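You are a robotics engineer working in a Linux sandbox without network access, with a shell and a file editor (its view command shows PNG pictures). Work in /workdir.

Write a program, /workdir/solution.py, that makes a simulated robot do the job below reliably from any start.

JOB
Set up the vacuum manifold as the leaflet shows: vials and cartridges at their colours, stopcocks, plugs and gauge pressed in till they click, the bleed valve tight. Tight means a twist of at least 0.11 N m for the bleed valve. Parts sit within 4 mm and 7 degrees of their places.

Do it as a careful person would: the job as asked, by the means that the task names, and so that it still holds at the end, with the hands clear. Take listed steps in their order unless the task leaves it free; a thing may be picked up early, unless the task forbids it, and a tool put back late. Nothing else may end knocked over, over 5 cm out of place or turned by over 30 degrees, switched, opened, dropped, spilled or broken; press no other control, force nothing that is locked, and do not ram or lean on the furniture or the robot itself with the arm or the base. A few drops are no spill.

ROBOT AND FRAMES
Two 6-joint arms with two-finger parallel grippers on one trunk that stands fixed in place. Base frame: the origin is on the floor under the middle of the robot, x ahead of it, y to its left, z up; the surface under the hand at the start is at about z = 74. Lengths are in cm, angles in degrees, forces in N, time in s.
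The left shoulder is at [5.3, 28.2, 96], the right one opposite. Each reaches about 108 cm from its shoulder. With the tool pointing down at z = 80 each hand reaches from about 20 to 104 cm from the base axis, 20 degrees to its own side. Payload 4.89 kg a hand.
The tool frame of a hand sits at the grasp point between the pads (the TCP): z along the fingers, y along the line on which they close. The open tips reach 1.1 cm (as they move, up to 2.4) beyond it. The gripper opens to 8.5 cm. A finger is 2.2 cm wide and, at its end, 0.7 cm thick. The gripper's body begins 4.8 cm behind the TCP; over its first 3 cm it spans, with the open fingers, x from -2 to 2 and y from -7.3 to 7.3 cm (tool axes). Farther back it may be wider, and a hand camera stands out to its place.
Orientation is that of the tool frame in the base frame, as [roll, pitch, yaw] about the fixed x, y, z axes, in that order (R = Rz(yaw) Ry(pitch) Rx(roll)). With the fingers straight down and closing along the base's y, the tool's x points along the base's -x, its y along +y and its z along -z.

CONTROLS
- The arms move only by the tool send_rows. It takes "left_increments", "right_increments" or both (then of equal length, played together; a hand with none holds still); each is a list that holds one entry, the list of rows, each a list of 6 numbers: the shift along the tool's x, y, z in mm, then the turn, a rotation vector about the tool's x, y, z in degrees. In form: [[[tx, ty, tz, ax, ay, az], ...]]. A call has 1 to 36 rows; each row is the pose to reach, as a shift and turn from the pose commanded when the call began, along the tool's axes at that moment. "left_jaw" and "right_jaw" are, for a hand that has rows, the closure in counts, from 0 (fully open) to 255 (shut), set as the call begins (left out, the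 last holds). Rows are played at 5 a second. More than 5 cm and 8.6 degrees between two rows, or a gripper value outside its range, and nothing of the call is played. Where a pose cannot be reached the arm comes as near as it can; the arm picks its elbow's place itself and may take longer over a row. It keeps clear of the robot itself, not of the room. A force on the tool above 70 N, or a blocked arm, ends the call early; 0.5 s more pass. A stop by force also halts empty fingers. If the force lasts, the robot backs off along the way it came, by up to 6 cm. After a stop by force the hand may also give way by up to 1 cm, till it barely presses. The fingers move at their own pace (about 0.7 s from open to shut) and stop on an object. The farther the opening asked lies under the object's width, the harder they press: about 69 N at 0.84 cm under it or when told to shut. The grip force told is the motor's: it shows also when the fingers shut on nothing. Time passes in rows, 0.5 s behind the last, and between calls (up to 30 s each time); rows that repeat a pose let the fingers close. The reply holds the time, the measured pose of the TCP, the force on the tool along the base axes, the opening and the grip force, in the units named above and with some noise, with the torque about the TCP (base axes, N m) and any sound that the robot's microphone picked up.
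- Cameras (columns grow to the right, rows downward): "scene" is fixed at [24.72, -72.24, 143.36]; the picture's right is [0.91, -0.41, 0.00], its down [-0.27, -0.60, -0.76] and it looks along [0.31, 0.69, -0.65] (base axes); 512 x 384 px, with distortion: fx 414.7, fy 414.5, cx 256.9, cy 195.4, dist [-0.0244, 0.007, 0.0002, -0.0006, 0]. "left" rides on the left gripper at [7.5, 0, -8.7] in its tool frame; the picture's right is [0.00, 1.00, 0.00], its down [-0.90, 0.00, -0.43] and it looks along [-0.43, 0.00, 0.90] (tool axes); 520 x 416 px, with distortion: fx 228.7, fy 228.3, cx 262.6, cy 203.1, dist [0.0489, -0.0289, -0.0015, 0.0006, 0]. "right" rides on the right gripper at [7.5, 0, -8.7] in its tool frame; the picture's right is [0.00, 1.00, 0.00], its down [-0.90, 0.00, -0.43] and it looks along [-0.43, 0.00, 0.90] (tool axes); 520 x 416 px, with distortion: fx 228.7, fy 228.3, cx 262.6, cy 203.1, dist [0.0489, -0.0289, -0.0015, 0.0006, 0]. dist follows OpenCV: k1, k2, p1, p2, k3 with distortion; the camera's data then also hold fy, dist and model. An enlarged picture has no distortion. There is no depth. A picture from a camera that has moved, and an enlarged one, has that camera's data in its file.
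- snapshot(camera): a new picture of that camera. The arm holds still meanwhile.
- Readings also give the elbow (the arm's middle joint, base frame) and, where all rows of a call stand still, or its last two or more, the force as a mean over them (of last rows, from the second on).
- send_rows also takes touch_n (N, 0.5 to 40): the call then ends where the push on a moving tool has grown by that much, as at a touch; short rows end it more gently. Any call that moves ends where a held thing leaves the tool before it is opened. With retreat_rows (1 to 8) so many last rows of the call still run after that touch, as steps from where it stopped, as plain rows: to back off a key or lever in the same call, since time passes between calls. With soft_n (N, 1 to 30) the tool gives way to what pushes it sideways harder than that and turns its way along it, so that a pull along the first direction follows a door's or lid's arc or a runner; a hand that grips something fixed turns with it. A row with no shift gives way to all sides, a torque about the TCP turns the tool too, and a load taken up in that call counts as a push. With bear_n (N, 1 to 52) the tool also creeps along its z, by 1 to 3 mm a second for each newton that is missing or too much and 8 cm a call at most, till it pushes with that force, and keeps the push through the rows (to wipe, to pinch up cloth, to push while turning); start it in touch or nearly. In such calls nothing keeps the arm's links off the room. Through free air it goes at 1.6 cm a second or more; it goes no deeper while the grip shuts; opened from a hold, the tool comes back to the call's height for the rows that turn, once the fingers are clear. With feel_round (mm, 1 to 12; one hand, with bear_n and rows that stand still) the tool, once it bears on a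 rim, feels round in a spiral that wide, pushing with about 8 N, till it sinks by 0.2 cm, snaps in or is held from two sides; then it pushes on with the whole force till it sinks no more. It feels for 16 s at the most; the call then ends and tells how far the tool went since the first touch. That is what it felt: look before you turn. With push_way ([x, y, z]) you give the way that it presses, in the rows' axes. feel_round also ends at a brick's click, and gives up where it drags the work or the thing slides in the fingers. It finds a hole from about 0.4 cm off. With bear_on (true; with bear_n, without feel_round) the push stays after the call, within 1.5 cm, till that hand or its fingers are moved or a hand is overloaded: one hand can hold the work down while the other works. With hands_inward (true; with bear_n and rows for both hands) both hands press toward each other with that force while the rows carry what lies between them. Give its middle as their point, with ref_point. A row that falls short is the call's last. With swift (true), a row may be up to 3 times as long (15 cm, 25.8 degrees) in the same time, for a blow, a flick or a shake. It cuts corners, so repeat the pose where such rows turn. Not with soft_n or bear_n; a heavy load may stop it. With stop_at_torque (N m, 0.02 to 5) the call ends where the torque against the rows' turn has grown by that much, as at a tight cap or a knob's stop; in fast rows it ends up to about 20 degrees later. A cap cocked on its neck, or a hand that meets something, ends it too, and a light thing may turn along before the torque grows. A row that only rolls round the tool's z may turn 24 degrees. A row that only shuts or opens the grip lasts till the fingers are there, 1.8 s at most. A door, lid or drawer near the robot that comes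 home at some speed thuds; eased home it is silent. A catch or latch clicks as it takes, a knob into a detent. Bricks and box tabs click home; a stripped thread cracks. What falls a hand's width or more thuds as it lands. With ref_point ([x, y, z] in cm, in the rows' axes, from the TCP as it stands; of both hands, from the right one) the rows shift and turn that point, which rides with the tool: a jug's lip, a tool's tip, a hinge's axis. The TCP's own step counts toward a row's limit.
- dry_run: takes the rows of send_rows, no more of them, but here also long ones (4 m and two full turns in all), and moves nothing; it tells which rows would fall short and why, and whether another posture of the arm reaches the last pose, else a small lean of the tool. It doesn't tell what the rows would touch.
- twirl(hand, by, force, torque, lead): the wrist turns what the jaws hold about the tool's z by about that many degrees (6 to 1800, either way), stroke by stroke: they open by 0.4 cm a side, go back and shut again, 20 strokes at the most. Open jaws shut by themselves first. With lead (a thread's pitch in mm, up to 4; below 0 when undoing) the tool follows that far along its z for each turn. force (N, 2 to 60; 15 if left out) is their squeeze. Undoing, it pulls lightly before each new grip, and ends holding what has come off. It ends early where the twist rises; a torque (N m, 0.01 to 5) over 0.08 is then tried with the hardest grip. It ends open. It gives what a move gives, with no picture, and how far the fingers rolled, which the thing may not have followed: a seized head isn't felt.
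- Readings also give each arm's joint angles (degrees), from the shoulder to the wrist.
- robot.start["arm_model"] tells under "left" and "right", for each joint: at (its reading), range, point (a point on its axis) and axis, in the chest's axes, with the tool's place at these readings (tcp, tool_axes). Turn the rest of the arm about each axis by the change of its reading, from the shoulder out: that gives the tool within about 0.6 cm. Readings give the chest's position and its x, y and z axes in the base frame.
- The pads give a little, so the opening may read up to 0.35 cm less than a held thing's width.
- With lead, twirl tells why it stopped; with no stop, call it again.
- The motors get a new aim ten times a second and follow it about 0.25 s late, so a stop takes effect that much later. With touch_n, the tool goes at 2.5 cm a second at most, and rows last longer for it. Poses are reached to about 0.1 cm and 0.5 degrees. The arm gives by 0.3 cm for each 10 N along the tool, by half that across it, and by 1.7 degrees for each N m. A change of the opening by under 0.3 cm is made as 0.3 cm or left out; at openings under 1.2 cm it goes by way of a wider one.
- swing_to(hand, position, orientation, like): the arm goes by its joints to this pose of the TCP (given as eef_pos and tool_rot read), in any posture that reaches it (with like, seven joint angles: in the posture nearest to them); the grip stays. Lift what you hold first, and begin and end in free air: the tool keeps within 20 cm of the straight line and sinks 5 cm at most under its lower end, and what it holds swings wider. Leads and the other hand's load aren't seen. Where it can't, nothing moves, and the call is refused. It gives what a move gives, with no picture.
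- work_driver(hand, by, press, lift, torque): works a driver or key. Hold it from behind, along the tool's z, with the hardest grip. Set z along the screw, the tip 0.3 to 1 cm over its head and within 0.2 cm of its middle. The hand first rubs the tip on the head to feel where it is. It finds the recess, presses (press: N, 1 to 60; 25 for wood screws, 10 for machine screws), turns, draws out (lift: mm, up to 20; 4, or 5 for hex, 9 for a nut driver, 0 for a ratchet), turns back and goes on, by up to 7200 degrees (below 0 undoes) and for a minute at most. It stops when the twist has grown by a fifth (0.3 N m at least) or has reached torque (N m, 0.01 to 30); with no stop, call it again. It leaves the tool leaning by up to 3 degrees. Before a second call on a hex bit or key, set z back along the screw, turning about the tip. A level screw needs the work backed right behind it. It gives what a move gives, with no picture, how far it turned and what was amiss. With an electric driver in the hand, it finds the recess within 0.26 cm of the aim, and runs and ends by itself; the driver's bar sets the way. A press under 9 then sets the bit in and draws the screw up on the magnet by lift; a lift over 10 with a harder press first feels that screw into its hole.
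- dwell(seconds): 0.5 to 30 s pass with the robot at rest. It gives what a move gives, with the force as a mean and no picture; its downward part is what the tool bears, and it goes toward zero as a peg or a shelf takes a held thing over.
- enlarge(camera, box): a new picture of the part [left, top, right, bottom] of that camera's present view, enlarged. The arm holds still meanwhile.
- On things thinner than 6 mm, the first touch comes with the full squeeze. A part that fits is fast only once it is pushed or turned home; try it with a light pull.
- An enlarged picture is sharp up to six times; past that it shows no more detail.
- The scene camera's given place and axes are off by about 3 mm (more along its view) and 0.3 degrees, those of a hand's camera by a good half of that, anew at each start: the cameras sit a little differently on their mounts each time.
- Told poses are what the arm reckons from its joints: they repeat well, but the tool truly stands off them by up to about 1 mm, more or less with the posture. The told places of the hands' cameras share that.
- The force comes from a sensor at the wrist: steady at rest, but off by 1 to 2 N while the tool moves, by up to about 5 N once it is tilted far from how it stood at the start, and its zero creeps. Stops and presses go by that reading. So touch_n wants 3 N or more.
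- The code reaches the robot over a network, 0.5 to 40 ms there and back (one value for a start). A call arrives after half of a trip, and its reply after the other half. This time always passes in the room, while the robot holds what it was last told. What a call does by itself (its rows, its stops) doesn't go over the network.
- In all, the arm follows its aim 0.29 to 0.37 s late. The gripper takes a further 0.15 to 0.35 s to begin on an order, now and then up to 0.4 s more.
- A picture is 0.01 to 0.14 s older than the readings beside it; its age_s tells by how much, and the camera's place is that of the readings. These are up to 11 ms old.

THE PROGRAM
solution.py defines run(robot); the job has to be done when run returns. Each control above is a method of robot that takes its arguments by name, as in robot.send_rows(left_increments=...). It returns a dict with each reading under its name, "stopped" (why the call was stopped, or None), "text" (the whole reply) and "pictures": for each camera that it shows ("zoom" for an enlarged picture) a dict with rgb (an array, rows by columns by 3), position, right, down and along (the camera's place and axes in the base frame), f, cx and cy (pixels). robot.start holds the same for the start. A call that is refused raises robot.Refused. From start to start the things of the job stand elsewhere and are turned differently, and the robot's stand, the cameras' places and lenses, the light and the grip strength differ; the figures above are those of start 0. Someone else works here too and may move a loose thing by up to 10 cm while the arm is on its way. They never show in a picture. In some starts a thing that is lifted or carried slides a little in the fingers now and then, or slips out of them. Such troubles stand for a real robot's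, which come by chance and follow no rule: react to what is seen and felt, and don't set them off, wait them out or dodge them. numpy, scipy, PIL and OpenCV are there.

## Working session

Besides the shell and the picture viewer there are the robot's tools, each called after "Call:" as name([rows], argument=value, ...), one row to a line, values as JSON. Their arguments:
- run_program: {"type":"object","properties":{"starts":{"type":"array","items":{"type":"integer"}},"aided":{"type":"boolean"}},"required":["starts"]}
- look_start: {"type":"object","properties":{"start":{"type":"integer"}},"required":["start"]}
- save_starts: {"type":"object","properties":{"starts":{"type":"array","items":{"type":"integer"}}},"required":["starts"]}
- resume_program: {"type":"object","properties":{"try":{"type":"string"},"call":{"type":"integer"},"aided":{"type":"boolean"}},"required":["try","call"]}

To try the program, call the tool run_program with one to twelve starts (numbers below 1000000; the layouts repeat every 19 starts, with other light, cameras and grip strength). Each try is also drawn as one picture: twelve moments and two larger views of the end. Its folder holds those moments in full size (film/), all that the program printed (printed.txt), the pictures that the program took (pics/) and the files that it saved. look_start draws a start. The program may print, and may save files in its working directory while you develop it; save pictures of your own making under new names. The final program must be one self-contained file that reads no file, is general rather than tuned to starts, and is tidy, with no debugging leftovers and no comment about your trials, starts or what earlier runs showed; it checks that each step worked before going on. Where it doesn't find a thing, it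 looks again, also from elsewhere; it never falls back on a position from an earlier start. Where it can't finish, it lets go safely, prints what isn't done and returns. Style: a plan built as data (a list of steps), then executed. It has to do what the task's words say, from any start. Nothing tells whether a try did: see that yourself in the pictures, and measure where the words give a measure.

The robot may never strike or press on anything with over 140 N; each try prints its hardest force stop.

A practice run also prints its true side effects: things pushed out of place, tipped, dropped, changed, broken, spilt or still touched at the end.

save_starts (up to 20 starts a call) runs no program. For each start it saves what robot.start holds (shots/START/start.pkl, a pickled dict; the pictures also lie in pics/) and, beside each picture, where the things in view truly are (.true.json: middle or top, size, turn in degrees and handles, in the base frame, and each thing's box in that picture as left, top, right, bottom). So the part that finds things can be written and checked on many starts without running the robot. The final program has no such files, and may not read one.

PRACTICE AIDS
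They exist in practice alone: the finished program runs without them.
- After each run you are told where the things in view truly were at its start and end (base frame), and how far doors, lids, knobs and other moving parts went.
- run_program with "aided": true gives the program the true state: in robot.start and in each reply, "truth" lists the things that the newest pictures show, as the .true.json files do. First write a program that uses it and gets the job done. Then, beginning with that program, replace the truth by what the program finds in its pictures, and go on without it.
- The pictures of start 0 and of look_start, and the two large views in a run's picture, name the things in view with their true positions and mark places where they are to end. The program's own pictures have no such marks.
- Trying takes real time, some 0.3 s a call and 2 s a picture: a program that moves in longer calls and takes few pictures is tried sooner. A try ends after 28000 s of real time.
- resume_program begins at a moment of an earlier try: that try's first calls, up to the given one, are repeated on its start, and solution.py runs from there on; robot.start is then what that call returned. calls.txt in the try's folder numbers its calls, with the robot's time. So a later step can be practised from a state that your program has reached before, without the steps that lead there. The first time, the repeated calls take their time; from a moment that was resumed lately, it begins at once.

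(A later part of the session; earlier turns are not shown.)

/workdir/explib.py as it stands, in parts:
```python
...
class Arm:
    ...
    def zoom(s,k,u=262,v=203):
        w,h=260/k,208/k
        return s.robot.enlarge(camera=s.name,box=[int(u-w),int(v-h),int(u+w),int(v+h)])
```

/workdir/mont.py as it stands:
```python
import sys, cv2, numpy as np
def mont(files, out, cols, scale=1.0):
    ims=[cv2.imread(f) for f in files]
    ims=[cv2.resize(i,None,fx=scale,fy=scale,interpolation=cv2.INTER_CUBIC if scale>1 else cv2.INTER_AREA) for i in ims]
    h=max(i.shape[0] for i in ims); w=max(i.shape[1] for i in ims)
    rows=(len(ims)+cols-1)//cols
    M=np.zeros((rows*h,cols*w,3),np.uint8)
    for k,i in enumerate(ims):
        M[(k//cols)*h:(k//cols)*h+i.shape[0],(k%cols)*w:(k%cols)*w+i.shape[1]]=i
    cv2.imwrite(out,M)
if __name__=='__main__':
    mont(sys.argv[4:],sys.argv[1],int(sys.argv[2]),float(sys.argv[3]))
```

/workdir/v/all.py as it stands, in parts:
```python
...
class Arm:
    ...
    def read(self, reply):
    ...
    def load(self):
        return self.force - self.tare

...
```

```bash
cd /workdir && grep -v "^    press\|^   t[0-9].*TOUCH$" runs/012_start12/printed.txt | cut -c1-150 | sed -n 10,64p; awk '/\[24\] aim/,/\[25\] hold/' runs/012_start11/printed.txt | cut -c1-80;  cp runs/012_start8/n018.png v/p1.png; cp runs/012_start11/n015.png v/p2.png; cp runs/012_start11/n032.png v/p3.png; cp runs/012_start8/n031.png v/p4.png; cp runs/012_start11/n023.png v/p5.png; cp runs/012_start11/n005.png v/p6.png;  python3 mont.py v/a.png 3 1 v/p[1-6].png
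```

```text
     off [ 0.03  0.08 -0.01] tilt 0.2 yaw 0.2
Step 2: stopcock
  > right stopcock [ 62.11 -41.86  74.63] tilt 90 -> blue stopcock c0.8 slant 54 handtilt 36>54 ex1
 [4] last stopcock m0.90 tip shift [0.13 0.12 0.06] turn [-0.1 -0.   0.2] err [ 0.04  0.08 -0.09] tilt 90/90 yaw 45/-135.0
    grip tcp [ 60.75 -40.29  76.7 ] L [1.3 2.4 0.5] gap 1.94/51
 [5] hold stopcock m0.38 tip shift [-0.07 -0.02  0.08] turn [ 0.6  0.5 -0.4] err [ 0.06 -0.03  0.03] tilt 0/1 yaw -149/-61.0
 [6] aim lid m0.84 tip shift [ 0.06 -0.15  0.03] turn [ 0.  0. -0.] err [ 0.17 -0.08  0.1 ] tilt 0/0
    touch 1.83 tip [70.46 -8.84 85.44] L [-0.3  0.2  0.2] gap 1.94/51
   t244 r [69.62 -7.16 88.03] F [ 2.3  3.5 10.6] gap 1.94/51N | heard: snap
    relax tip [70.38 -9.14 83.54] L [-0.5  0.2  2.9] gap 1.94/51
 [7] confirm stopcock m0.65 tip shift [ 0.03 -0.12 -0.04] turn [-0.8 -0.6  0.8] err [-0.06 -0.06  0.06] tilt 1/1 yaw -150/-61.0
     off [-0.03 -0.12  0.04] tilt 1.0 yaw 0.8
 [8] last stopcock m0.54 tip shift [-0.02 -0.01 -0.01] turn [-0.1  0.   0.2] err [-0.04 -0.07  0.06] tilt 1/1 yaw -151/-61.0
    grip tcp [70.32 -9.09 89.42] L [-3.1 -1.   2.3] gap 1.29/50
    turn -29.3 [-0.09 -0.03  0.03] tcp [70.3  -9.04 89.4 ] L [-2.8 -0.3  2.7] gap 1.29/50
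 [9] confirm stopcock m0.64 tip shift [-0.03 -0.03  0.01] turn [-0.8 -0.9 -0.5] err [ 0.   -0.05  0.07] tilt 1/1 yaw -179/-91.0
     off [ 0.03 -0.03 -0.01] tilt 0.9 yaw 0.5
Step 3: stopcock
  > right stopcock [ 71.07 -49.83  74.6 ] tilt 90 -> red stopcock c0.9 slant 42 handtilt 48>42 ex1
 [10] last stopcock m0.93 tip shift [-0.04  0.1  -0.02] turn [ 0. -0. -0.] err [ 0.07  0.02 -0.01] tilt 90/90 yaw -134/46.0
    grip tcp [ 73.09 -51.65  76.57] L [-6.6 -3.7  3.5] gap 1.94/53
 [11] hold stopcock m0.51 tip shift [ 0.08 -0.03  0.07] turn [ 0.   0.1 -0.1] err [ 0.02  0.06 -0.07] tilt 0/2 yaw -75/15.0
 [12] aim lid m0.69 tip shift [ 0.08 -0.02  0.03] turn [ 0. -0. -0.] err [-0.06 -0.03  0.03] tilt 0/0
    touch 1.79 tip [70.28  3.8  85.34] L [ 0.  -0.3 -0.8] gap 1.94/52
   t338 r [68.57  3.51 88.67] F [-1.8  3.  11.3] gap 1.94/53N | heard: snap
    relax tip [70.39  3.81 83.54] L [-0.2 -0.2  2.7] gap 1.94/52
 [13] confirm stopcock m0.69 tip shift [-0.06  0.    0.03] turn [ 0.   0.2 -0.8] err [0.02 0.01 0.05] tilt 1/1 yaw -74/16.0
     off [ 0.06  0.   -0.03] tilt 0.7 yaw 0.8
 [14] last stopcock m0.59 tip shift [ 0.11 -0.13  0.04] turn [-0.2  0.   0.2] err [ 0.16 -0.09  0.01] tilt 1/1 yaw -74/16.0
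    grip tcp [70.54  3.68 89.35] L [-0.6 -3.   1.3] gap 1.29/54
    turn -105.4 [0.12 0.18 0.02] tcp [70.27  3.75 89.33] L [-4.1 -1.1  1.1] gap 1.29/54
 [15] confirm stopcock m0.32 tip shift [-0.15  0.01  0.05] turn [  -0.    -1.1 -104.7] err [ 0.38 -0.29  0.02] tilt 1/1 yaw -75/-91.0
     off [ 0.15  0.01 -0.05] tilt 0.5 yaw 104.7
 [16] last stopcock m0.40 tip shift [ 0.13 -0.12  0.06] turn [-0.1 -0.   0.1] err [ 0.53 -0.39 -0.03] tilt 0/1 yaw -75/-91.0
  the fingers met something on their way to the stopcock
  > right stopcock [ 61.49 -31.5   74.54] tilt 90 -> REST [ 58.66 -16.34  74.64] c1.4 slant 90 handtilt 0>0 ex1
 [17] last stopcock m0.92 tip shift [ 0.18 -0.14  0.05] turn [0. 0. 0.] err [ 0.21 -0.06 -0.11] tilt 90/90 yaw 35/35.0
    grip tcp [ 60.26 -30.1   76.49] L [ 0.1 -2.9  0.9] gap 0.49/60
 [18] hold stopcock m0.91 tip shift [-0.13 -0.07 -0.  ] turn [ 1.8  0.1 -0.3] err [-0.02 -0.08  0.04] tilt 90/91 yaw -45/-50.0
  > right stopcock [ 57.14 -18.1   74.64] tilt 90 -> red stopcock c0.6 slant 42 handtilt 48>42 ex1
 [19] last stopcock m0.78 tip shift [ 0.16 -0.09  0.07] turn [ 0.1  0.  -0.2] err [-0.03 -0.1  -0.12] tilt 90/90 yaw -45/-45.0
    grip tcp [ 55.27 -20.07  76.55] L [-3.5  1.7  0.1] gap 1.94/51
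 [20] hold stopcock m0.51 tip shift [-0.9  -0.02  0.14] turn [-1.3 -8.8  1.6] err [ 0.11 -0.06 -0.65] tilt 9/1 yaw 178/-89.0
 [21] aim lid m0.83 tip shift [ 0.04  0.14 -0.03] turn [ 0.  0. -0.] err [0.1  0.06 0.16] tilt 0/0
    touch 2.81 tip [70.47  4.   86.5 ] L [  2.5   0.9 -11.5] gap 1.94/50
    relax tip [70.45  4.05 86.47] L [0.8 1.  3.2] gap 1.94/50
    touch 2.72 tip [70.67  3.84 86.4 ] L [  5.9   2.7 -20.7] gap 1.94/50
   t545 r [71.35  1.79 89.69] F [-4.6 -1.9  2. ] gap 0.72/0N | stopped in row 1 (right hand): the held thing left the tool; the commanded pose is now 
  the stopcock slipped out of the fingers
  > right stopcock [ 67.91 -22.67  74.93] tilt 90 -> REST [ 58.66 -16.34  74.65] c2.2 slant 90 handtilt 0>0 ex1
 [22] last stopcock m0.93 tip shift [ 0.1  -0.19  0.05] turn [ 0.1  0.  -0.1] err [ 0.1  -0.16 -0.01] tilt 90/90 yaw 76/-104.0
    grip tcp [ 68.09 -23.2   76.26] L [ 16.8   2.6 -26.4] gap 4.71/19
   t586 r [ 57.83 -18.26  87.29] F [0.  0.  0.6] gap 4.33/0N | heard: thud / stopped in row 23 (right hand): the held thing left the tool; the command
  the stopcock slipped out of the fingers
   t659 r [75.88 12.8  93.51] F [-0.3 -0.4  1. ] gap 5.32/0N | heard: thud, thud
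 [24] aim lid m0.76 tip shift [-0.15 -0.09 -0.09] turn [-0.1 -0.   0. ] err [-0.
   t477 r [64.94 -7.89 89.76] F [-0.1  2.6 -0.5] gap 1.93/48N | stopped in row 9
    touch 1.68 tip [65.2  -5.8  85.18] L [-0.1  0.1 -0.7] gap 1.93/48
    press tip [65.15 -5.73 85.01] L [ 0.3  0.5 -1. ] gap 1.93/48
    press tip [65.18 -5.68 84.85] L [0.2 0.4 1.2] gap 1.93/47
    press tip [65.2  -5.65 84.75] L [-0.2 -1.6  3.7] gap 1.93/48
    press tip [65.22 -5.59 84.71] L [-0.5 -1.5  6.6] gap 1.93/48
    press tip [65.2  -5.58 84.69] L [0.7 0.1 7.8] gap 1.93/48
    press tip [65.22 -5.54 84.62] L [-1.4 -1.5 10. ] gap 1.93/47
    press tip [65.22 -5.51 84.61] L [-2.8 -2.5 13.6] gap 1.93/47
    press tip [65.35 -5.53 84.16] L [ 4.2 -0.8  8.7] gap 1.32/19
    press tip [65.37 -5.52 84.16] L [ 3.4 -1.2 10.7] gap 1.32/20
    press tip [65.46 -5.47 84.09] L [ 1.7 -2.6 13.6] gap 1.27/20
    press tip [65.46 -5.46 84.06] L [ 1.5 -1.8 14.8] gap 1.27/20
    press tip [65.46 -5.44 83.87] L [ 1.9 -2.1 15.3] gap 1.27/20
    press tip [65.47 -5.44 83.86] L [ 1.4 -2.1 18. ] gap 1.27/20
    press tip [65.47 -5.44 83.85] L [ 0.7 -2.2 20.8] gap 1.27/20
    press tip [65.47 -5.43 83.86] L [ 0.3 -2.  23.4] gap 1.27/20
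    press tip [65.47 -5.43 83.85] L [-0.5 -1.9 28.4] gap 1.27/19
    press tip [65.48 -5.43 83.84] L [-1.  -1.8 30.7] gap 1.27/19
    press tip [65.47 -5.42 83.71] L [-1.4 -1.2 34. ] gap 1.27/20
    press tip [65.48 -5.42 83.71] L [-2.3 -1.  39. ] gap 1.27/20
    press tip [65.49 -5.42 83.7 ] L [-0.5 -2.2 41.2] gap 1.27/19
    press tip [65.49 -5.42 83.69] L [-1.2 -2.2 46.1] gap 1.27/20
    press tip [65.5  -5.42 83.68] L [-1.6 -2.2 48.7] gap 1.27/19
    press tip [65.5  -5.42 83.67] L [-1.7 -2.1 51.2] gap 1.27/20
    relax tip [65.46 -5.48 83.67] L [ 1.9 -0.2  5.2] gap 1.27/20
 [25] hold stopcock m0.18 tip shift [-0.09 -0.    0.02] turn [-0.  -0.3  0. ] er
```

View /workdir/v/a.png

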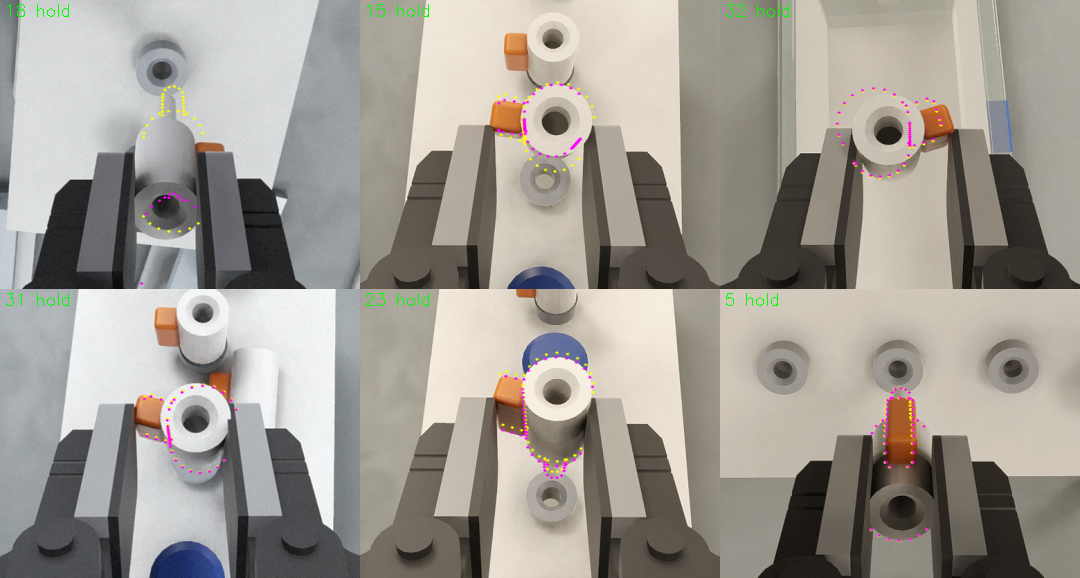

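```bash
cd /workdir && grep -v "^    press\|^   t[0-9].*TOUCH$" runs/012_start12/printed.txt | cut -c1-150 | sed -n 64,76p; head -3 runs/012_start12/calls.txt | cut -c1-200; awk '{print}' runs/012_start12/calls.txt | grep -n " 6[3-6][0-9]\.[0-9]* s\|at 6[3-6][0-9]" | cut -c1-160 | head -20; ls runs/012_start12/film
```

```text
   t659 r [75.88 12.8  93.51] F [-0.3 -0.4  1. ] gap 5.32/0N | heard: thud, thud
  > right stopcock [ 56.47 -21.86  74.58] tilt 90 -> red stopcock c0.6 slant 42 handtilt 48>42 ex1
 [23] last stopcock m0.86 tip shift [0.07 0.12 0.03] turn [ 0.  0. -0.] err [ 0.02  0.05 -0.1 ] tilt 90/90 yaw -125/-125.0
    grip tcp [ 54.34 -20.23  76.51] L [ 17.6   5.2 -28.4] gap 1.94/49
 [24] hold stopcock m0.46 tip shift [-0.16  0.    0.92] turn [-0.5  5.6  0.5] err [-0.04  0.37 -0.67] tilt 6/2 yaw 179/-90.0
 [25] aim lid m0.09 tip shift [ 0.04 -0.03  0.04] turn [ 0. -0. -0.] 
    touch -0.79 tip [70.33  3.81 82.83] L [ 0.5 -0.3 -0.1] gap 1.94/48
    relax tip [70.34  3.81 82.58] L [ 0.1 -0.6  0.1] gap 1.94/49
 [26] hold stopcock m0.42 tip shift [-0.04  0.   -0.03] turn [ 0.1 -0.5 -0.2] err [-0.02  0.29 -0.77] tilt 1/6 yaw -180/-89.0
 [27] confirm stopcock m0.05 tip shift [ 0.21 -0.07  1.22] turn [ 0.5 -0.5 -0.1] 
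     off [-0.22 -0.08 -1.22] tilt 0.6 yaw 0.1
  > left stopcock [82.81 13.5  77.08] tilt 11 -> red stopcock c0.1 slant 0 handtilt 11>0 ex1
 [28] last stopcock m0.58 tip shift [-0.03  0.03 -0.01] turn [-0.1  0.   0.1] err [ 0.05  0.02 -0.02] tilt 11/12 yaw 177/-92.0
1 3.6 s send_rows
2 6.9 s send_rows
3 6.9 s enlarge
351:351 630.7 s send_rows
352:352 630.7 s enlarge
353:353 633.4 s send_rows
354:354 633.4 s enlarge
355:355 635.3 s send_rows
356:356 635.3 s enlarge
357:357 637.4 s send_rows
358:358 637.4 s enlarge
359:359 642.0 s send_rows
360:360 642.0 s enlarge
361:361 644.5 s send_rows
362:362 644.5 s enlarge
363:363 647.0 s send_rows
364:364 647.0 s enlarge
365:365 653.8 s send_rows
366:366 653.8 s enlarge
367:367 656.2 s send_rows
368:368 656.3 s enlarge
369:369 658.8 s send_rows
370:370 660.0 s send_rows
00_0s.png
01_38s.png
02_126s.png
03_183s.png
04_275s.png
05_394s.png
06_604s.png
07_848s.png
08_1052s.png
09_1231s.png
10_1521s.png
11_1704s.png
```

View /workdir/runs/012_start12/film.png

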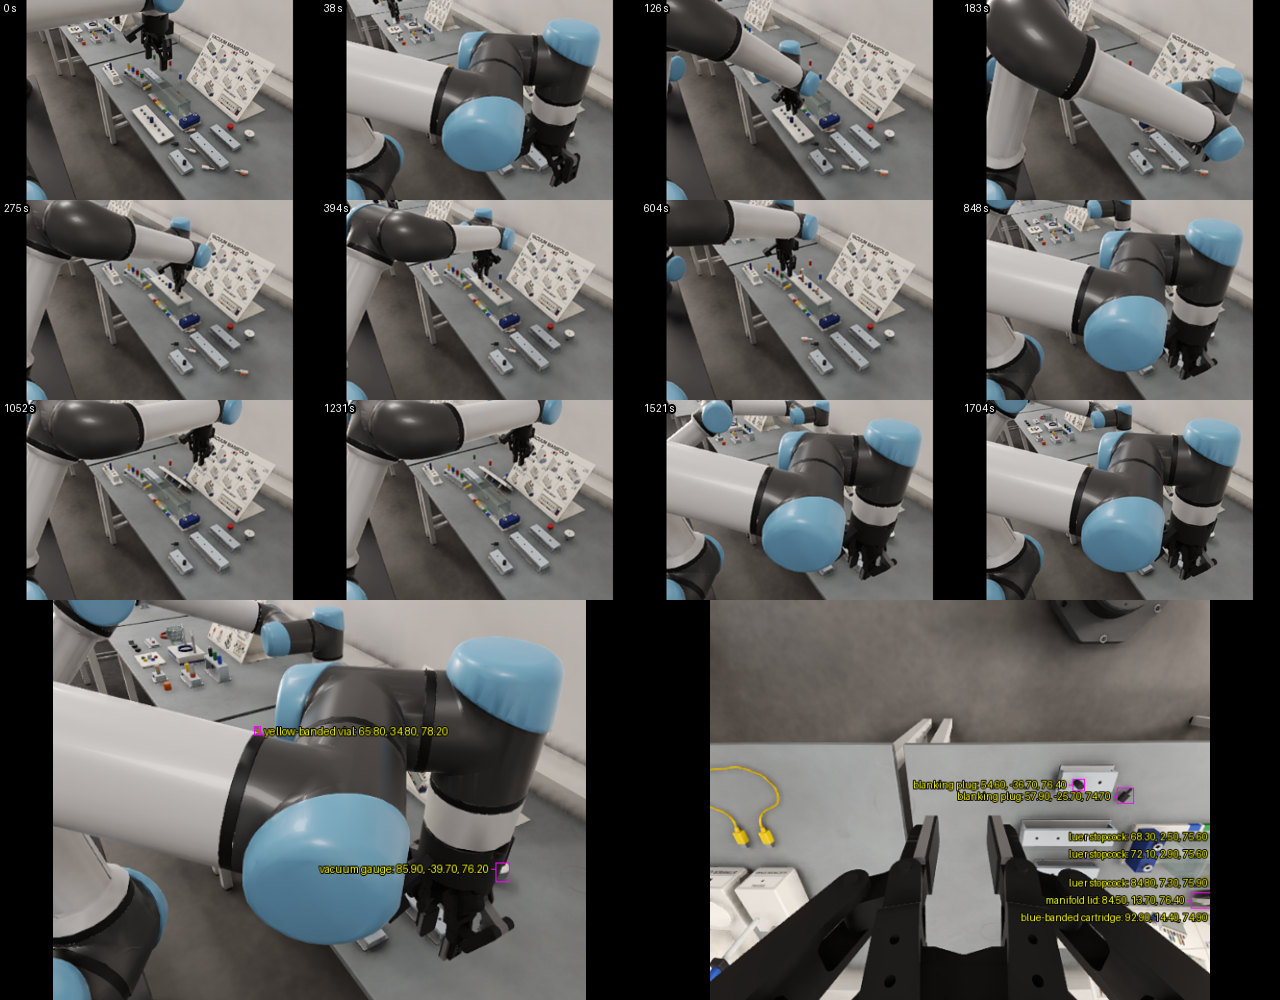

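```bash
cd /workdir && cat tune.py | head -60; ls runs/012_start0/pics | head -8; python3 - <<'E'
import cv2,glob,json,numpy as np
fs=sorted(glob.glob('runs/012_start0/pics/*zoom.png')); print(len(fs))
print(open(fs[40].replace('.png','.json')).read()[:600])
E
```

```text
from dev import *
import inspect
def tune(maker,cases,free,fixed={},slack=LEVEL,iters=4,reach=(0.3,0.2,0.12,0.08,0.06,0.06),verbose=True):
    """cases: list of [thing, views, others]; joint estimate of dims (Schur) with the poses"""
    par={k:v.default for k,v in inspect.signature(maker).parameters.items() if v.default is not inspect._empty}; par.update(fixed)
    for it in range(iters):
        rc=reach[min(it,len(reach)-1)]
        H=np.zeros((len(free),len(free))); g=np.zeros(len(free)); ms=[]
        for c in cases:
            mk=(lambda **k: maker(c[0].name.split()[0],**k)) if maker.__name__ in('cartridge_shape','vial_shape') else maker
            sh=mk(**par); t=Thing(c[0].name,c[0].pose,sh); t=fit(t,c[1],c[2],slack,reaches=(rc,rc),prior=c[3] if len(c)>3 else None); c[0]=t; ms.append(t.match)
            shs=[mk(**{**par,k:par[k]+0.002}) for k in free]
            Js=[];rs=[];ws=[]
            for v in c[1]:
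                pts,at,n,pa,L=v.outline(t,c[2])
                if len(pts)<4: continue
                o,st=v.find_edges(at,n,pa,max(rc*v.scale(t.middle),1.5)); loc=v.camera.local(pts)
                ac=np.c_[n,-(n*loc[:,:2]).sum(1)/loc[:,2]]@v.camera.R.T
                J=[ac,np.cross(pts-t.middle,ac)]; ok=np.ones(len(pts),bool)
                for s2 in shs:
                    P2=t.pose(s2.outline(t.pose.local(v.eye))[:,:3]); dd=np.linalg.norm(pts[:,None]-P2,axis=2); j=dd.argmin(1); ok&=dd.min(1)<0.02
                    J.append(((P2[j]-pts)*ac).sum(1)[:,None]/0.002)
                r=o*loc[:,2]/v.f; Js.append(np.hstack(J)[ok]); rs.append(r[ok]); ws.append((st*L/(0.02**2+(0.6*loc[:,2]/v.f)**2)/(1+(r/(rc*.6))**2)**2)[ok])
            if not Js: continue
            J=np.vstack(Js); r=np.hstack(rs); w=np.hstack(ws); A=(J.T*w)@J; b=(J.T*w)@r
            A[:6,:6]+=np.diag(1/np.r_[slack[:3],np.radians(slack[3:])]**2)
            if len(c)>3: b[:3]-=(t.middle-c[3](sh.middle))/np.array(slack[:3])**2
            K=np.linalg.solve(A[:6,:6],np.c_[A[:6,6:],b[:6]]); H+=A[6:,6:]-A[6:,:6]@K[:,:-1]; g+=b[6:]-A[6:,:6]@K[:,-1]
        d=np.linalg.solve(H+np.eye(len(free))/0.3**2,g)
        for k,x in zip(free,d): par[k]+=x*1.2
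    sd=np.sqrt(np.diag(np.linalg.inv(H+np.eye(len(free))/0.3**2)))
    print(maker.__name__,' '.join(f'{k}={par[k]:.3f}({s:.3f})' for k,s in zip(free,sd)),'match %.2f min %.2f'%(np.mean(ms),np.min(ms)))
    return par
000_left.json
000_left.png
000_right.json
000_right.png
000_scene.json
000_scene.png
004_zoom.json
004_zoom.png
312
{"position": [39.3, -8.75, 96.66], "right": [-0.0013, 1.0, 0.0006], "down": [0.9034, 0.0009, 0.4289], "along": [0.4289, 0.0011, -0.9034], "f": 426.5, "cx": 448.3, "cy": 366.4, "age_s": 0.047}
```

```bash
cd /workdir && python3 - <<'E'
import cv2,glob,json,numpy as np
ims=[]
for run,want in (('012_start0',3),('012_start11',3)):
    fs=sorted(glob.glob(f'runs/{run}/pics/*zoom.png'))
    big=[(f,json.load(open(f.replace('.png','.json')))['f']) for f in fs]
    big=[b for b in big if b[1]>1500][2:]
    print(run,[(b[0][-12:-9],b[1]) for b in big][:14])
    sel=[0,1,3] if run.endswith('0') else [0,5,6]
    for k in sel:
        im=cv2.imread(big[k][0]); h,w=im.shape[:2]; im=im[h//2-300:h//2+300,w//2-230:w//2+230]; im=(255*(im/255.)**.6).astype(np.uint8); ims.append(cv2.resize(im,None,fx=.8,fy=.8,interpolation=cv2.INTER_AREA))
cv2.imwrite('v/a.png',np.vstack([np.hstack(ims[:3]),np.hstack(ims[3:])]))
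E
```

```text
012_start0 []Traceback (most recent call last):
  File "<stdin>", line 10, in <module>
IndexError: list index out of range
```

View /workdir/v/a.png

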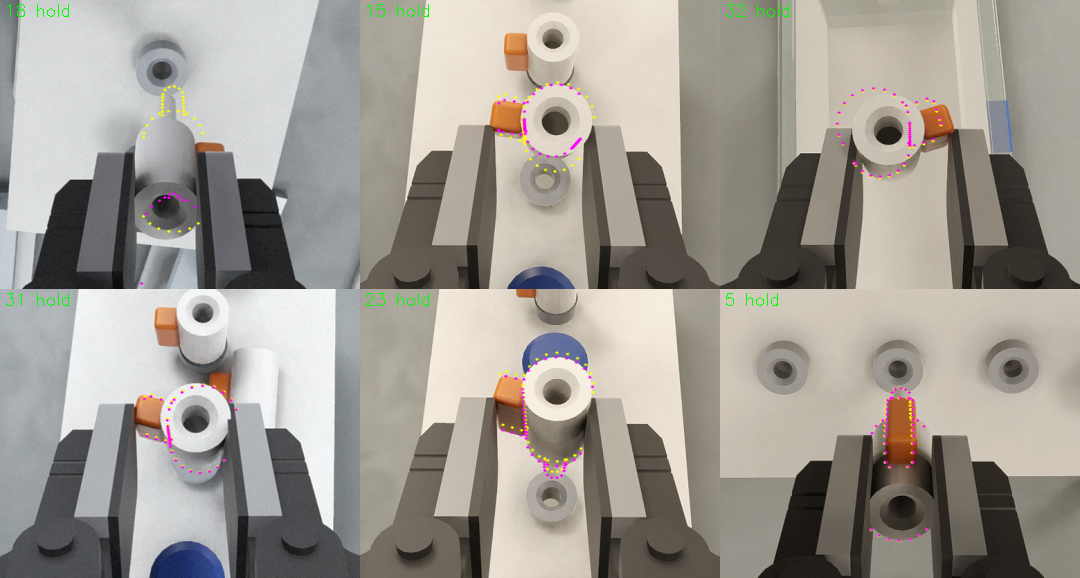

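```bash
cd /workdir && python3 - <<'E'
import cv2,glob,json,numpy as np
ims=[]
for run in ('012_start0','012_start11'):
    fs=sorted(glob.glob(f'runs/{run}/pics/*zoom.png'))
    big=[(f,json.load(open(f.replace('.png','.json')))['f']) for f in fs]
    big=[b for b in big if b[1]>800][4:]
    print(run,[(b[0][-12:-9],round(b[1])) for b in big][:16],cv2.imread(big[0][0]).shape)
E
```

```text
012_start0 [('140', 1093), ('147', 1214), ('210', 1260), ('243', 1055), ('249', 1167), ('263', 1122), ('270', 1268), ('287', 1268)] (417, 520, 3)
012_start11 [('131', 937), ('138', 936), ('168', 937), ('185', 937), ('191', 933), ('220', 947), ('228', 940), ('252', 1020), ('262', 985), ('293', 935), ('299', 928), ('335', 938), ('340', 938), ('452', 994), ('481', 945), ('488', 940)] (417, 520, 3)
```

```bash
cd /workdir && python3 - <<'E'
import cv2,glob,json,numpy as np
ims=[]
for run,ks in (('012_start0',('147','210','243')),('012_start11',('131','262','335'))):
    for k in ks:
        im=cv2.imread(f'runs/{run}/pics/{k}_zoom.png'); h,w=im.shape[:2]; im=im[h//2-150:h//2+150,w//2-125:w//2+125]; im=(255*(im/255.)**.6).astype(np.uint8); ims.append(cv2.resize(im,None,fx=1.6,fy=1.6,interpolation=cv2.INTER_CUBIC))
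cv2.imwrite('v/a.png',np.vstack([np.hstack(ims[:3]),np.hstack(ims[3:])]))
E
```

```text
(no output)
```

View /workdir/v/a.png

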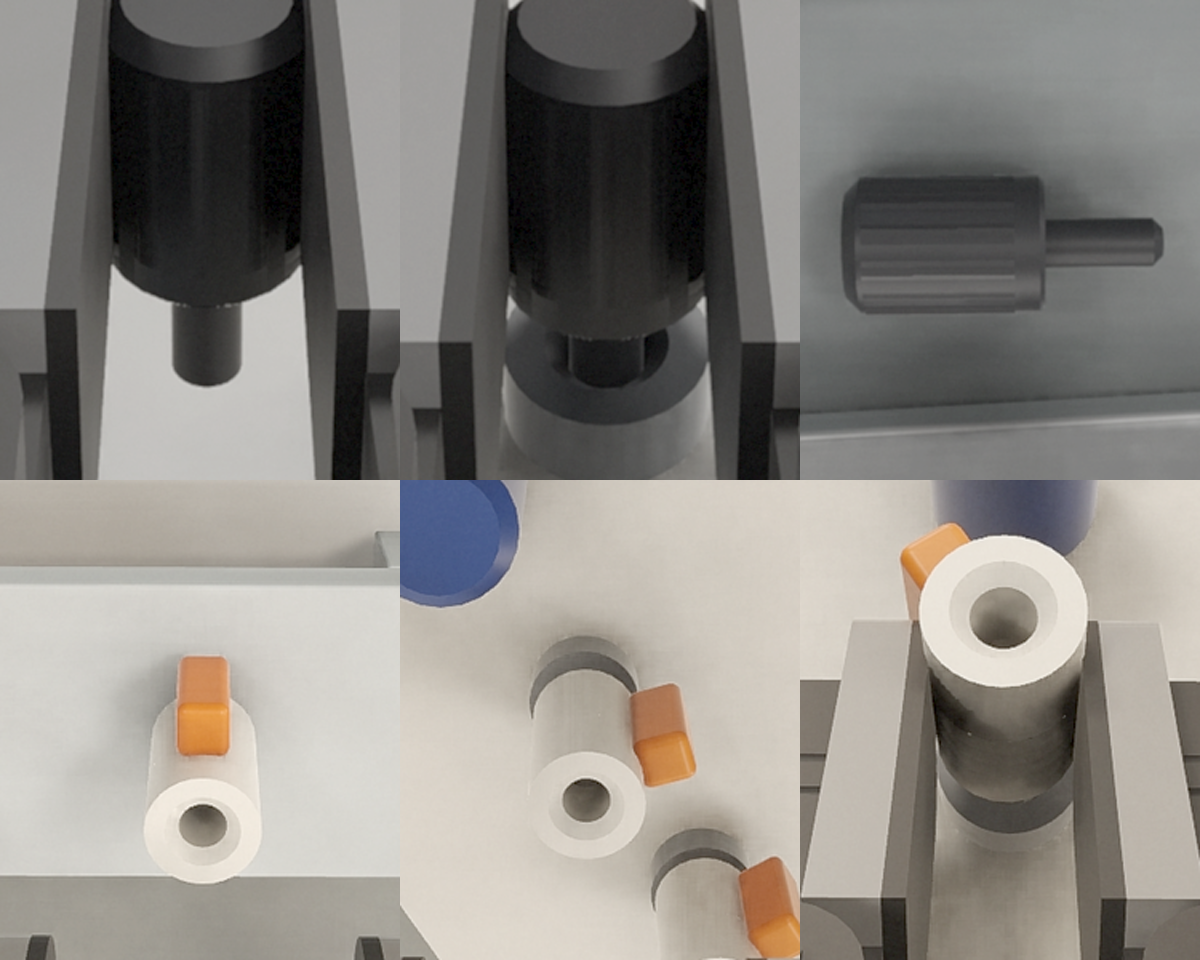

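```bash
cd /workdir && python3 mont.py v/a.png 3 1.2 runs/012_start11/n03{1,2,3}.png; tail -n 12 runs/012_start11/calls.txt; ls runs/012_start11/pics | tail -8; cat runs/012_start11/pics/$(ls runs/012_start11/pics | grep json | tail -2 | head -1)
```

```text
467 802.4 s send_rows
468 804.7 s send_rows
469 806.3 s send_rows
470 808.2 s send_rows
471 809.5 s send_rows
472 815.6 s send_rows
473 816.9 s send_rows
474 816.9 s enlarge
475 818.6 s send_rows
476 824.2 s send_rows
477 824.2 s enlarge
478 827.7 s send_rows
510_zoom.json
510_zoom.png
512_zoom.json
512_zoom.png
521_zoom.json
521_zoom.png
524_zoom.json
524_zoom.png
{"position": [64.89, -3.42, 103.27], "right": [-0.9981, 0.0606, -0.006], "down": [0.0598, 0.9563, -0.2861], "along": [-0.0117, -0.2859, -0.9582], "f": 910.1, "cx": 268.4, "cy": 99.9, "age_s": 0.032}
```

View /workdir/v/a.png

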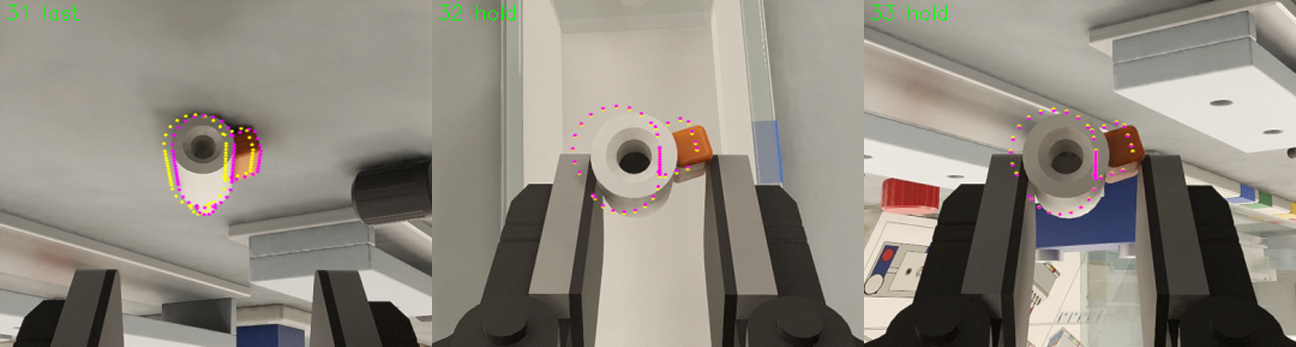

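```bash
cd /workdir && ls -la . src && wc -l src/*.py && cat mk.sh dbg.py x2.py
```

```text
.:
total 276
drwxr-xr-x 11 agent agent  4096 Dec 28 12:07 .
drwxr-xr-x 22 root  root   4096 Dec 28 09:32 ..
drwxr-xr-x  2 agent agent  4096 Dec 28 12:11 __pycache__
-rw-r--r--  1 agent agent  2682 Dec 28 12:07 dbg.py
-rw-r--r--  1 agent agent  1880 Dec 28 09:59 dev.py
-rw-r--r--  1 agent agent   830 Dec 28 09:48 dv.py
-rw-r--r--  1 agent agent   893 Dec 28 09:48 exp.py
-rw-r--r--  1 agent agent  2623 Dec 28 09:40 explib.py
-rwxr-xr-x  1 agent agent   119 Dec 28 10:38 mk.sh
-rw-r--r--  1 agent agent   602 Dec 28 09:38 mont.py
-rw-r--r--  1 agent agent  1354 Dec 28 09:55 ortho.py
drwxr-xr-x  2 agent agent  4096 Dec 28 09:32 pics
drwxr-xr-x 36 agent agent  4096 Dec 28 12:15 runs
drwxr-xr-x 21 agent agent  4096 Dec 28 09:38 shots
-rw-r--r--  1 agent agent 94356 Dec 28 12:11 solution.py
drwxr-xr-x  2 agent agent  4096 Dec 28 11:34 src
drwxr-xr-x  2 agent agent  4096 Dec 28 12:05 src_ctx3
drwxr-xr-x  3 agent agent  4096 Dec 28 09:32 start0
drwxr-xr-x  2 agent agent  4096 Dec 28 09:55 sv
-rw-r--r--  1 agent agent  1093 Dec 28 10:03 t_big.py
-rw-r--r--  1 agent agent  1146 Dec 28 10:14 t_big2.py
-rw-r--r--  1 agent agent  1481 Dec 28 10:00 t_cal.py
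-rw-r--r--  1 agent agent  1627 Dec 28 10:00 t_cal2.py
-rw-r--r--  1 agent agent   885 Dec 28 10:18 t_dim.py
-rw-r--r--  1 agent agent  1742 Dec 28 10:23 t_dim2.py
-rw-r--r--  1 agent agent   997 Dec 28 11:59 t_dis.py
-rw-r--r--  1 agent agent   846 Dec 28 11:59 t_dis2.py
-rw-r--r--  1 agent agent   868 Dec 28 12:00 t_dis3.py
-rw-r--r--  1 agent agent  1321 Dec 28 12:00 t_dis4.py
-rw-r--r--  1 agent agent  2332 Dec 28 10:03 t_fing.py
-rw-r--r--  1 agent agent   811 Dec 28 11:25 t_fp.py
-rw-r--r--  1 agent agent   614 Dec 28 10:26 t_g.py
-rw-r--r--  1 agent agent   815 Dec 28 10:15 t_leaf.py
-rw-r--r--  1 agent agent  2010 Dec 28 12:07 t_plan.py
-rw-r--r--  1 agent agent  1282 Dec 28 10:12 t_rim.py
-rw-r--r--  1 agent agent  1371 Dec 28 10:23 t_small.py
-rw-r--r--  1 agent agent   670 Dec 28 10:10 t_tank.py
-rw-r--r--  1 agent agent  2033 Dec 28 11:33 t_why.py
-rw-r--r--  1 agent agent   607 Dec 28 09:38 tr.py
-rw-r--r--  1 agent agent  3291 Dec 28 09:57 tri.py
-rw-r--r--  1 agent agent  2386 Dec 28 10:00 tune.py
drwxr-xr-x  2 agent agent  4096 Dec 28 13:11 v
-rw-r--r--  1 agent agent  3147 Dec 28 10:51 x1.py
-rw-r--r--  1 agent agent   666 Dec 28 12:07 x2.py
-rw-r--r--  1 agent agent   999 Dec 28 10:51 xlib.py

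src:
total 124
drwxr-xr-x  2 agent agent  4096 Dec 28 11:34 .
drwxr-xr-x 11 agent agent  4096 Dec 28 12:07 ..
-rw-r--r--  1 agent agent 17047 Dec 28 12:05 a_shapes.py
-rw-r--r--  1 agent agent  9131 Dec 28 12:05 b_vision.py
-rw-r--r--  1 agent agent 12489 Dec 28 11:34 c_search.py
-rw-r--r--  1 agent agent 13385 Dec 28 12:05 d_arm.py
-rw-r--r--  1 agent agent  8448 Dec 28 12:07 e_bench.py
-rw-r--r--  1 agent agent  8628 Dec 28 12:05 f_grasp.py
-rw-r--r--  1 agent agent  5198 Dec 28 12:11 g_moves.py
-rw-r--r--  1 agent agent  9803 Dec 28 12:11 h_skills.py
-rw-r--r--  1 agent agent  6879 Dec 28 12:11 i_plan.py
  357 src/a_shapes.py
  175 src/b_vision.py
  240 src/c_search.py
  259 src/d_arm.py
  180 src/e_bench.py
  160 src/f_grasp.py
  109 src/g_moves.py
  242 src/h_skills.py
  165 src/i_plan.py
 1887 total
#!/bin/bash
cd /workdir; cat src/[a-z]_*.py dbg.py "$@" > solution.py; python3 -m py_compile solution.py && echo built


# ---- dev only
np.set_printoptions(precision=2,suppress=True,linewidth=200)
_n=[0]; VERB=[True]; TRUTH=[]
def _crop(view,things,size=360):
    s=size/view.size[0]; im=cv2.resize(view.raw[:,:,::-1],None,fx=s,fy=s,interpolation=cv2.INTER_AREA); im=(255*(im/255.)**.8).astype(np.uint8)
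    for t,c in zip(things,((0,255,255),(255,0,255))):
        for a in view.outline(t)[1]: cv2.circle(im,tuple(np.round(((a+.5)*s-.5)*16).astype(int)),12,c,-1,cv2.LINE_AA,4)
    return im
def note(tag,arm,view,a,b):
    _n[0]+=1; d=arm.pose.R.T@(b.pose.p-a.pose.p); r=arm.pose.R.T@Rotation.from_matrix(b.pose.R@a.pose.R.T).as_rotvec(degrees=True)
    tr=[t for t in TRUTH if np.linalg.norm(b.middle-t['centre'])<1.5 and b.kind in t['name']]
    print(f' [{_n[0]}] {tag} {b.name} m{b.match:.2f} tip shift',d,'turn',r.round(1),('err %s tilt %.0f/%s'%(b.middle-tr[0]['centre'],angle(b.axis,Z),tr[0]['tilt'])+(' yaw %.0f/%s'%(heading(b.pose.R[:,0]),tr[0].get('yaw')) if b.kind=='stopcock' else '')) if tr else '')
    im=_crop(view,[a,b]); cv2.putText(im,f'{_n[0]} {tag}',(4,16),0,.55,(0,255,0),1); cv2.imwrite(f'n{_n[0]:03d}.png',im)
_STD=tuple(f'{s}_{k}' for s in('left','right') for k in('eef_pos','tool_rot','ft_force','wrist_torque','finger_gap','grasp_force','joint angles','elbow','mean force'))+('clock','chest','left joints','right joints')
_read=Arm.read
def read(self,reply):
    _read(self,reply)
    extra=[l.replace("the force on the tool changed by as much as was asked; the commanded pose now lies on the row's line, as far along as the tool got",'TOUCH') for l in reply['text'].split('\n') if l.strip() and not l.startswith(_STD)]
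    if extra or VERB[0]==2: print('   t%.0f'%reply['clock'],self.side[0],self.pose.p,'F',self.force.round(1),'gap %.2f/%.0fN'%(self.gap,reply[self.side+'_grasp_force']),'|',' / '.join(extra)[:300])
    return reply
Arm.read=read
def picture(self,box):
    r=self.robot.enlarge(camera=self.side,box=[int(v) for v in box]); TRUTH[:]=r.get('truth') or []
    return r['pictures']['zoom']
Arm.picture=picture
def state(arm,tag=''):
    print('   ',tag,('tip %s'%(arm.pose@arm.held.pose).p) if arm.held else 'tcp %s'%arm.pose.p,'L',arm.load.round(1),'gap %.2f/%.0f'%(arm.gap,arm.squeeze))
def show(bench):
    for t in bench.things(): print('  ',t.name,t.middle,'tilt %.0f m%.2f'%(angle(t.axis,Z),t.match))

def describe(p):
    t=p.part.pose@p.grasp.pose; g=p.goal.pose@p.grasp.pose
    print('  >',p.arm.side,p.part.name,p.part.middle,'tilt %.0f ->'%angle(p.part.axis,Z),p.goal.label or 'REST %s'%p.goal.pose.p,'c%.1f slant %.0f handtilt %.0f>%.0f ex%d'%(p.cost,angle(p.grasp.pose.R[:,2],-Z),angle(t.R[:,2],-Z),angle(g.R[:,2],-Z),len(p.exit)),flush=True)

import os,re,time,traceback
_plan=build_plan
def START():
    m=re.search(r'start(\d+)',os.getcwd()); return int(m.group(1)) if m else -1
S=('lid','plug','stopcock','cartridge')
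SUB={0:S,8:S,11:('lid','stopcock','cartridge'),12:('lid','stopcock','cartridge')}
FIRST=[20 if START() in (0,12) else FIRM]
_turned=set()
def YAW(part):
    if id(part) in _turned: return 4
    _turned.add(id(part)); return 1.5
def build_plan(strip):
    print(os.getcwd(),strip)
    return [s for s in _plan(strip) if s.part.split()[-1] in SUB.get(START(),(s.part.split()[-1],))]
_rec=recover; _nr=[0]
def recover(bench):
    _nr[0]+=1
    if _nr[0]>4: raise SystemExit
    _rec(bench)
```

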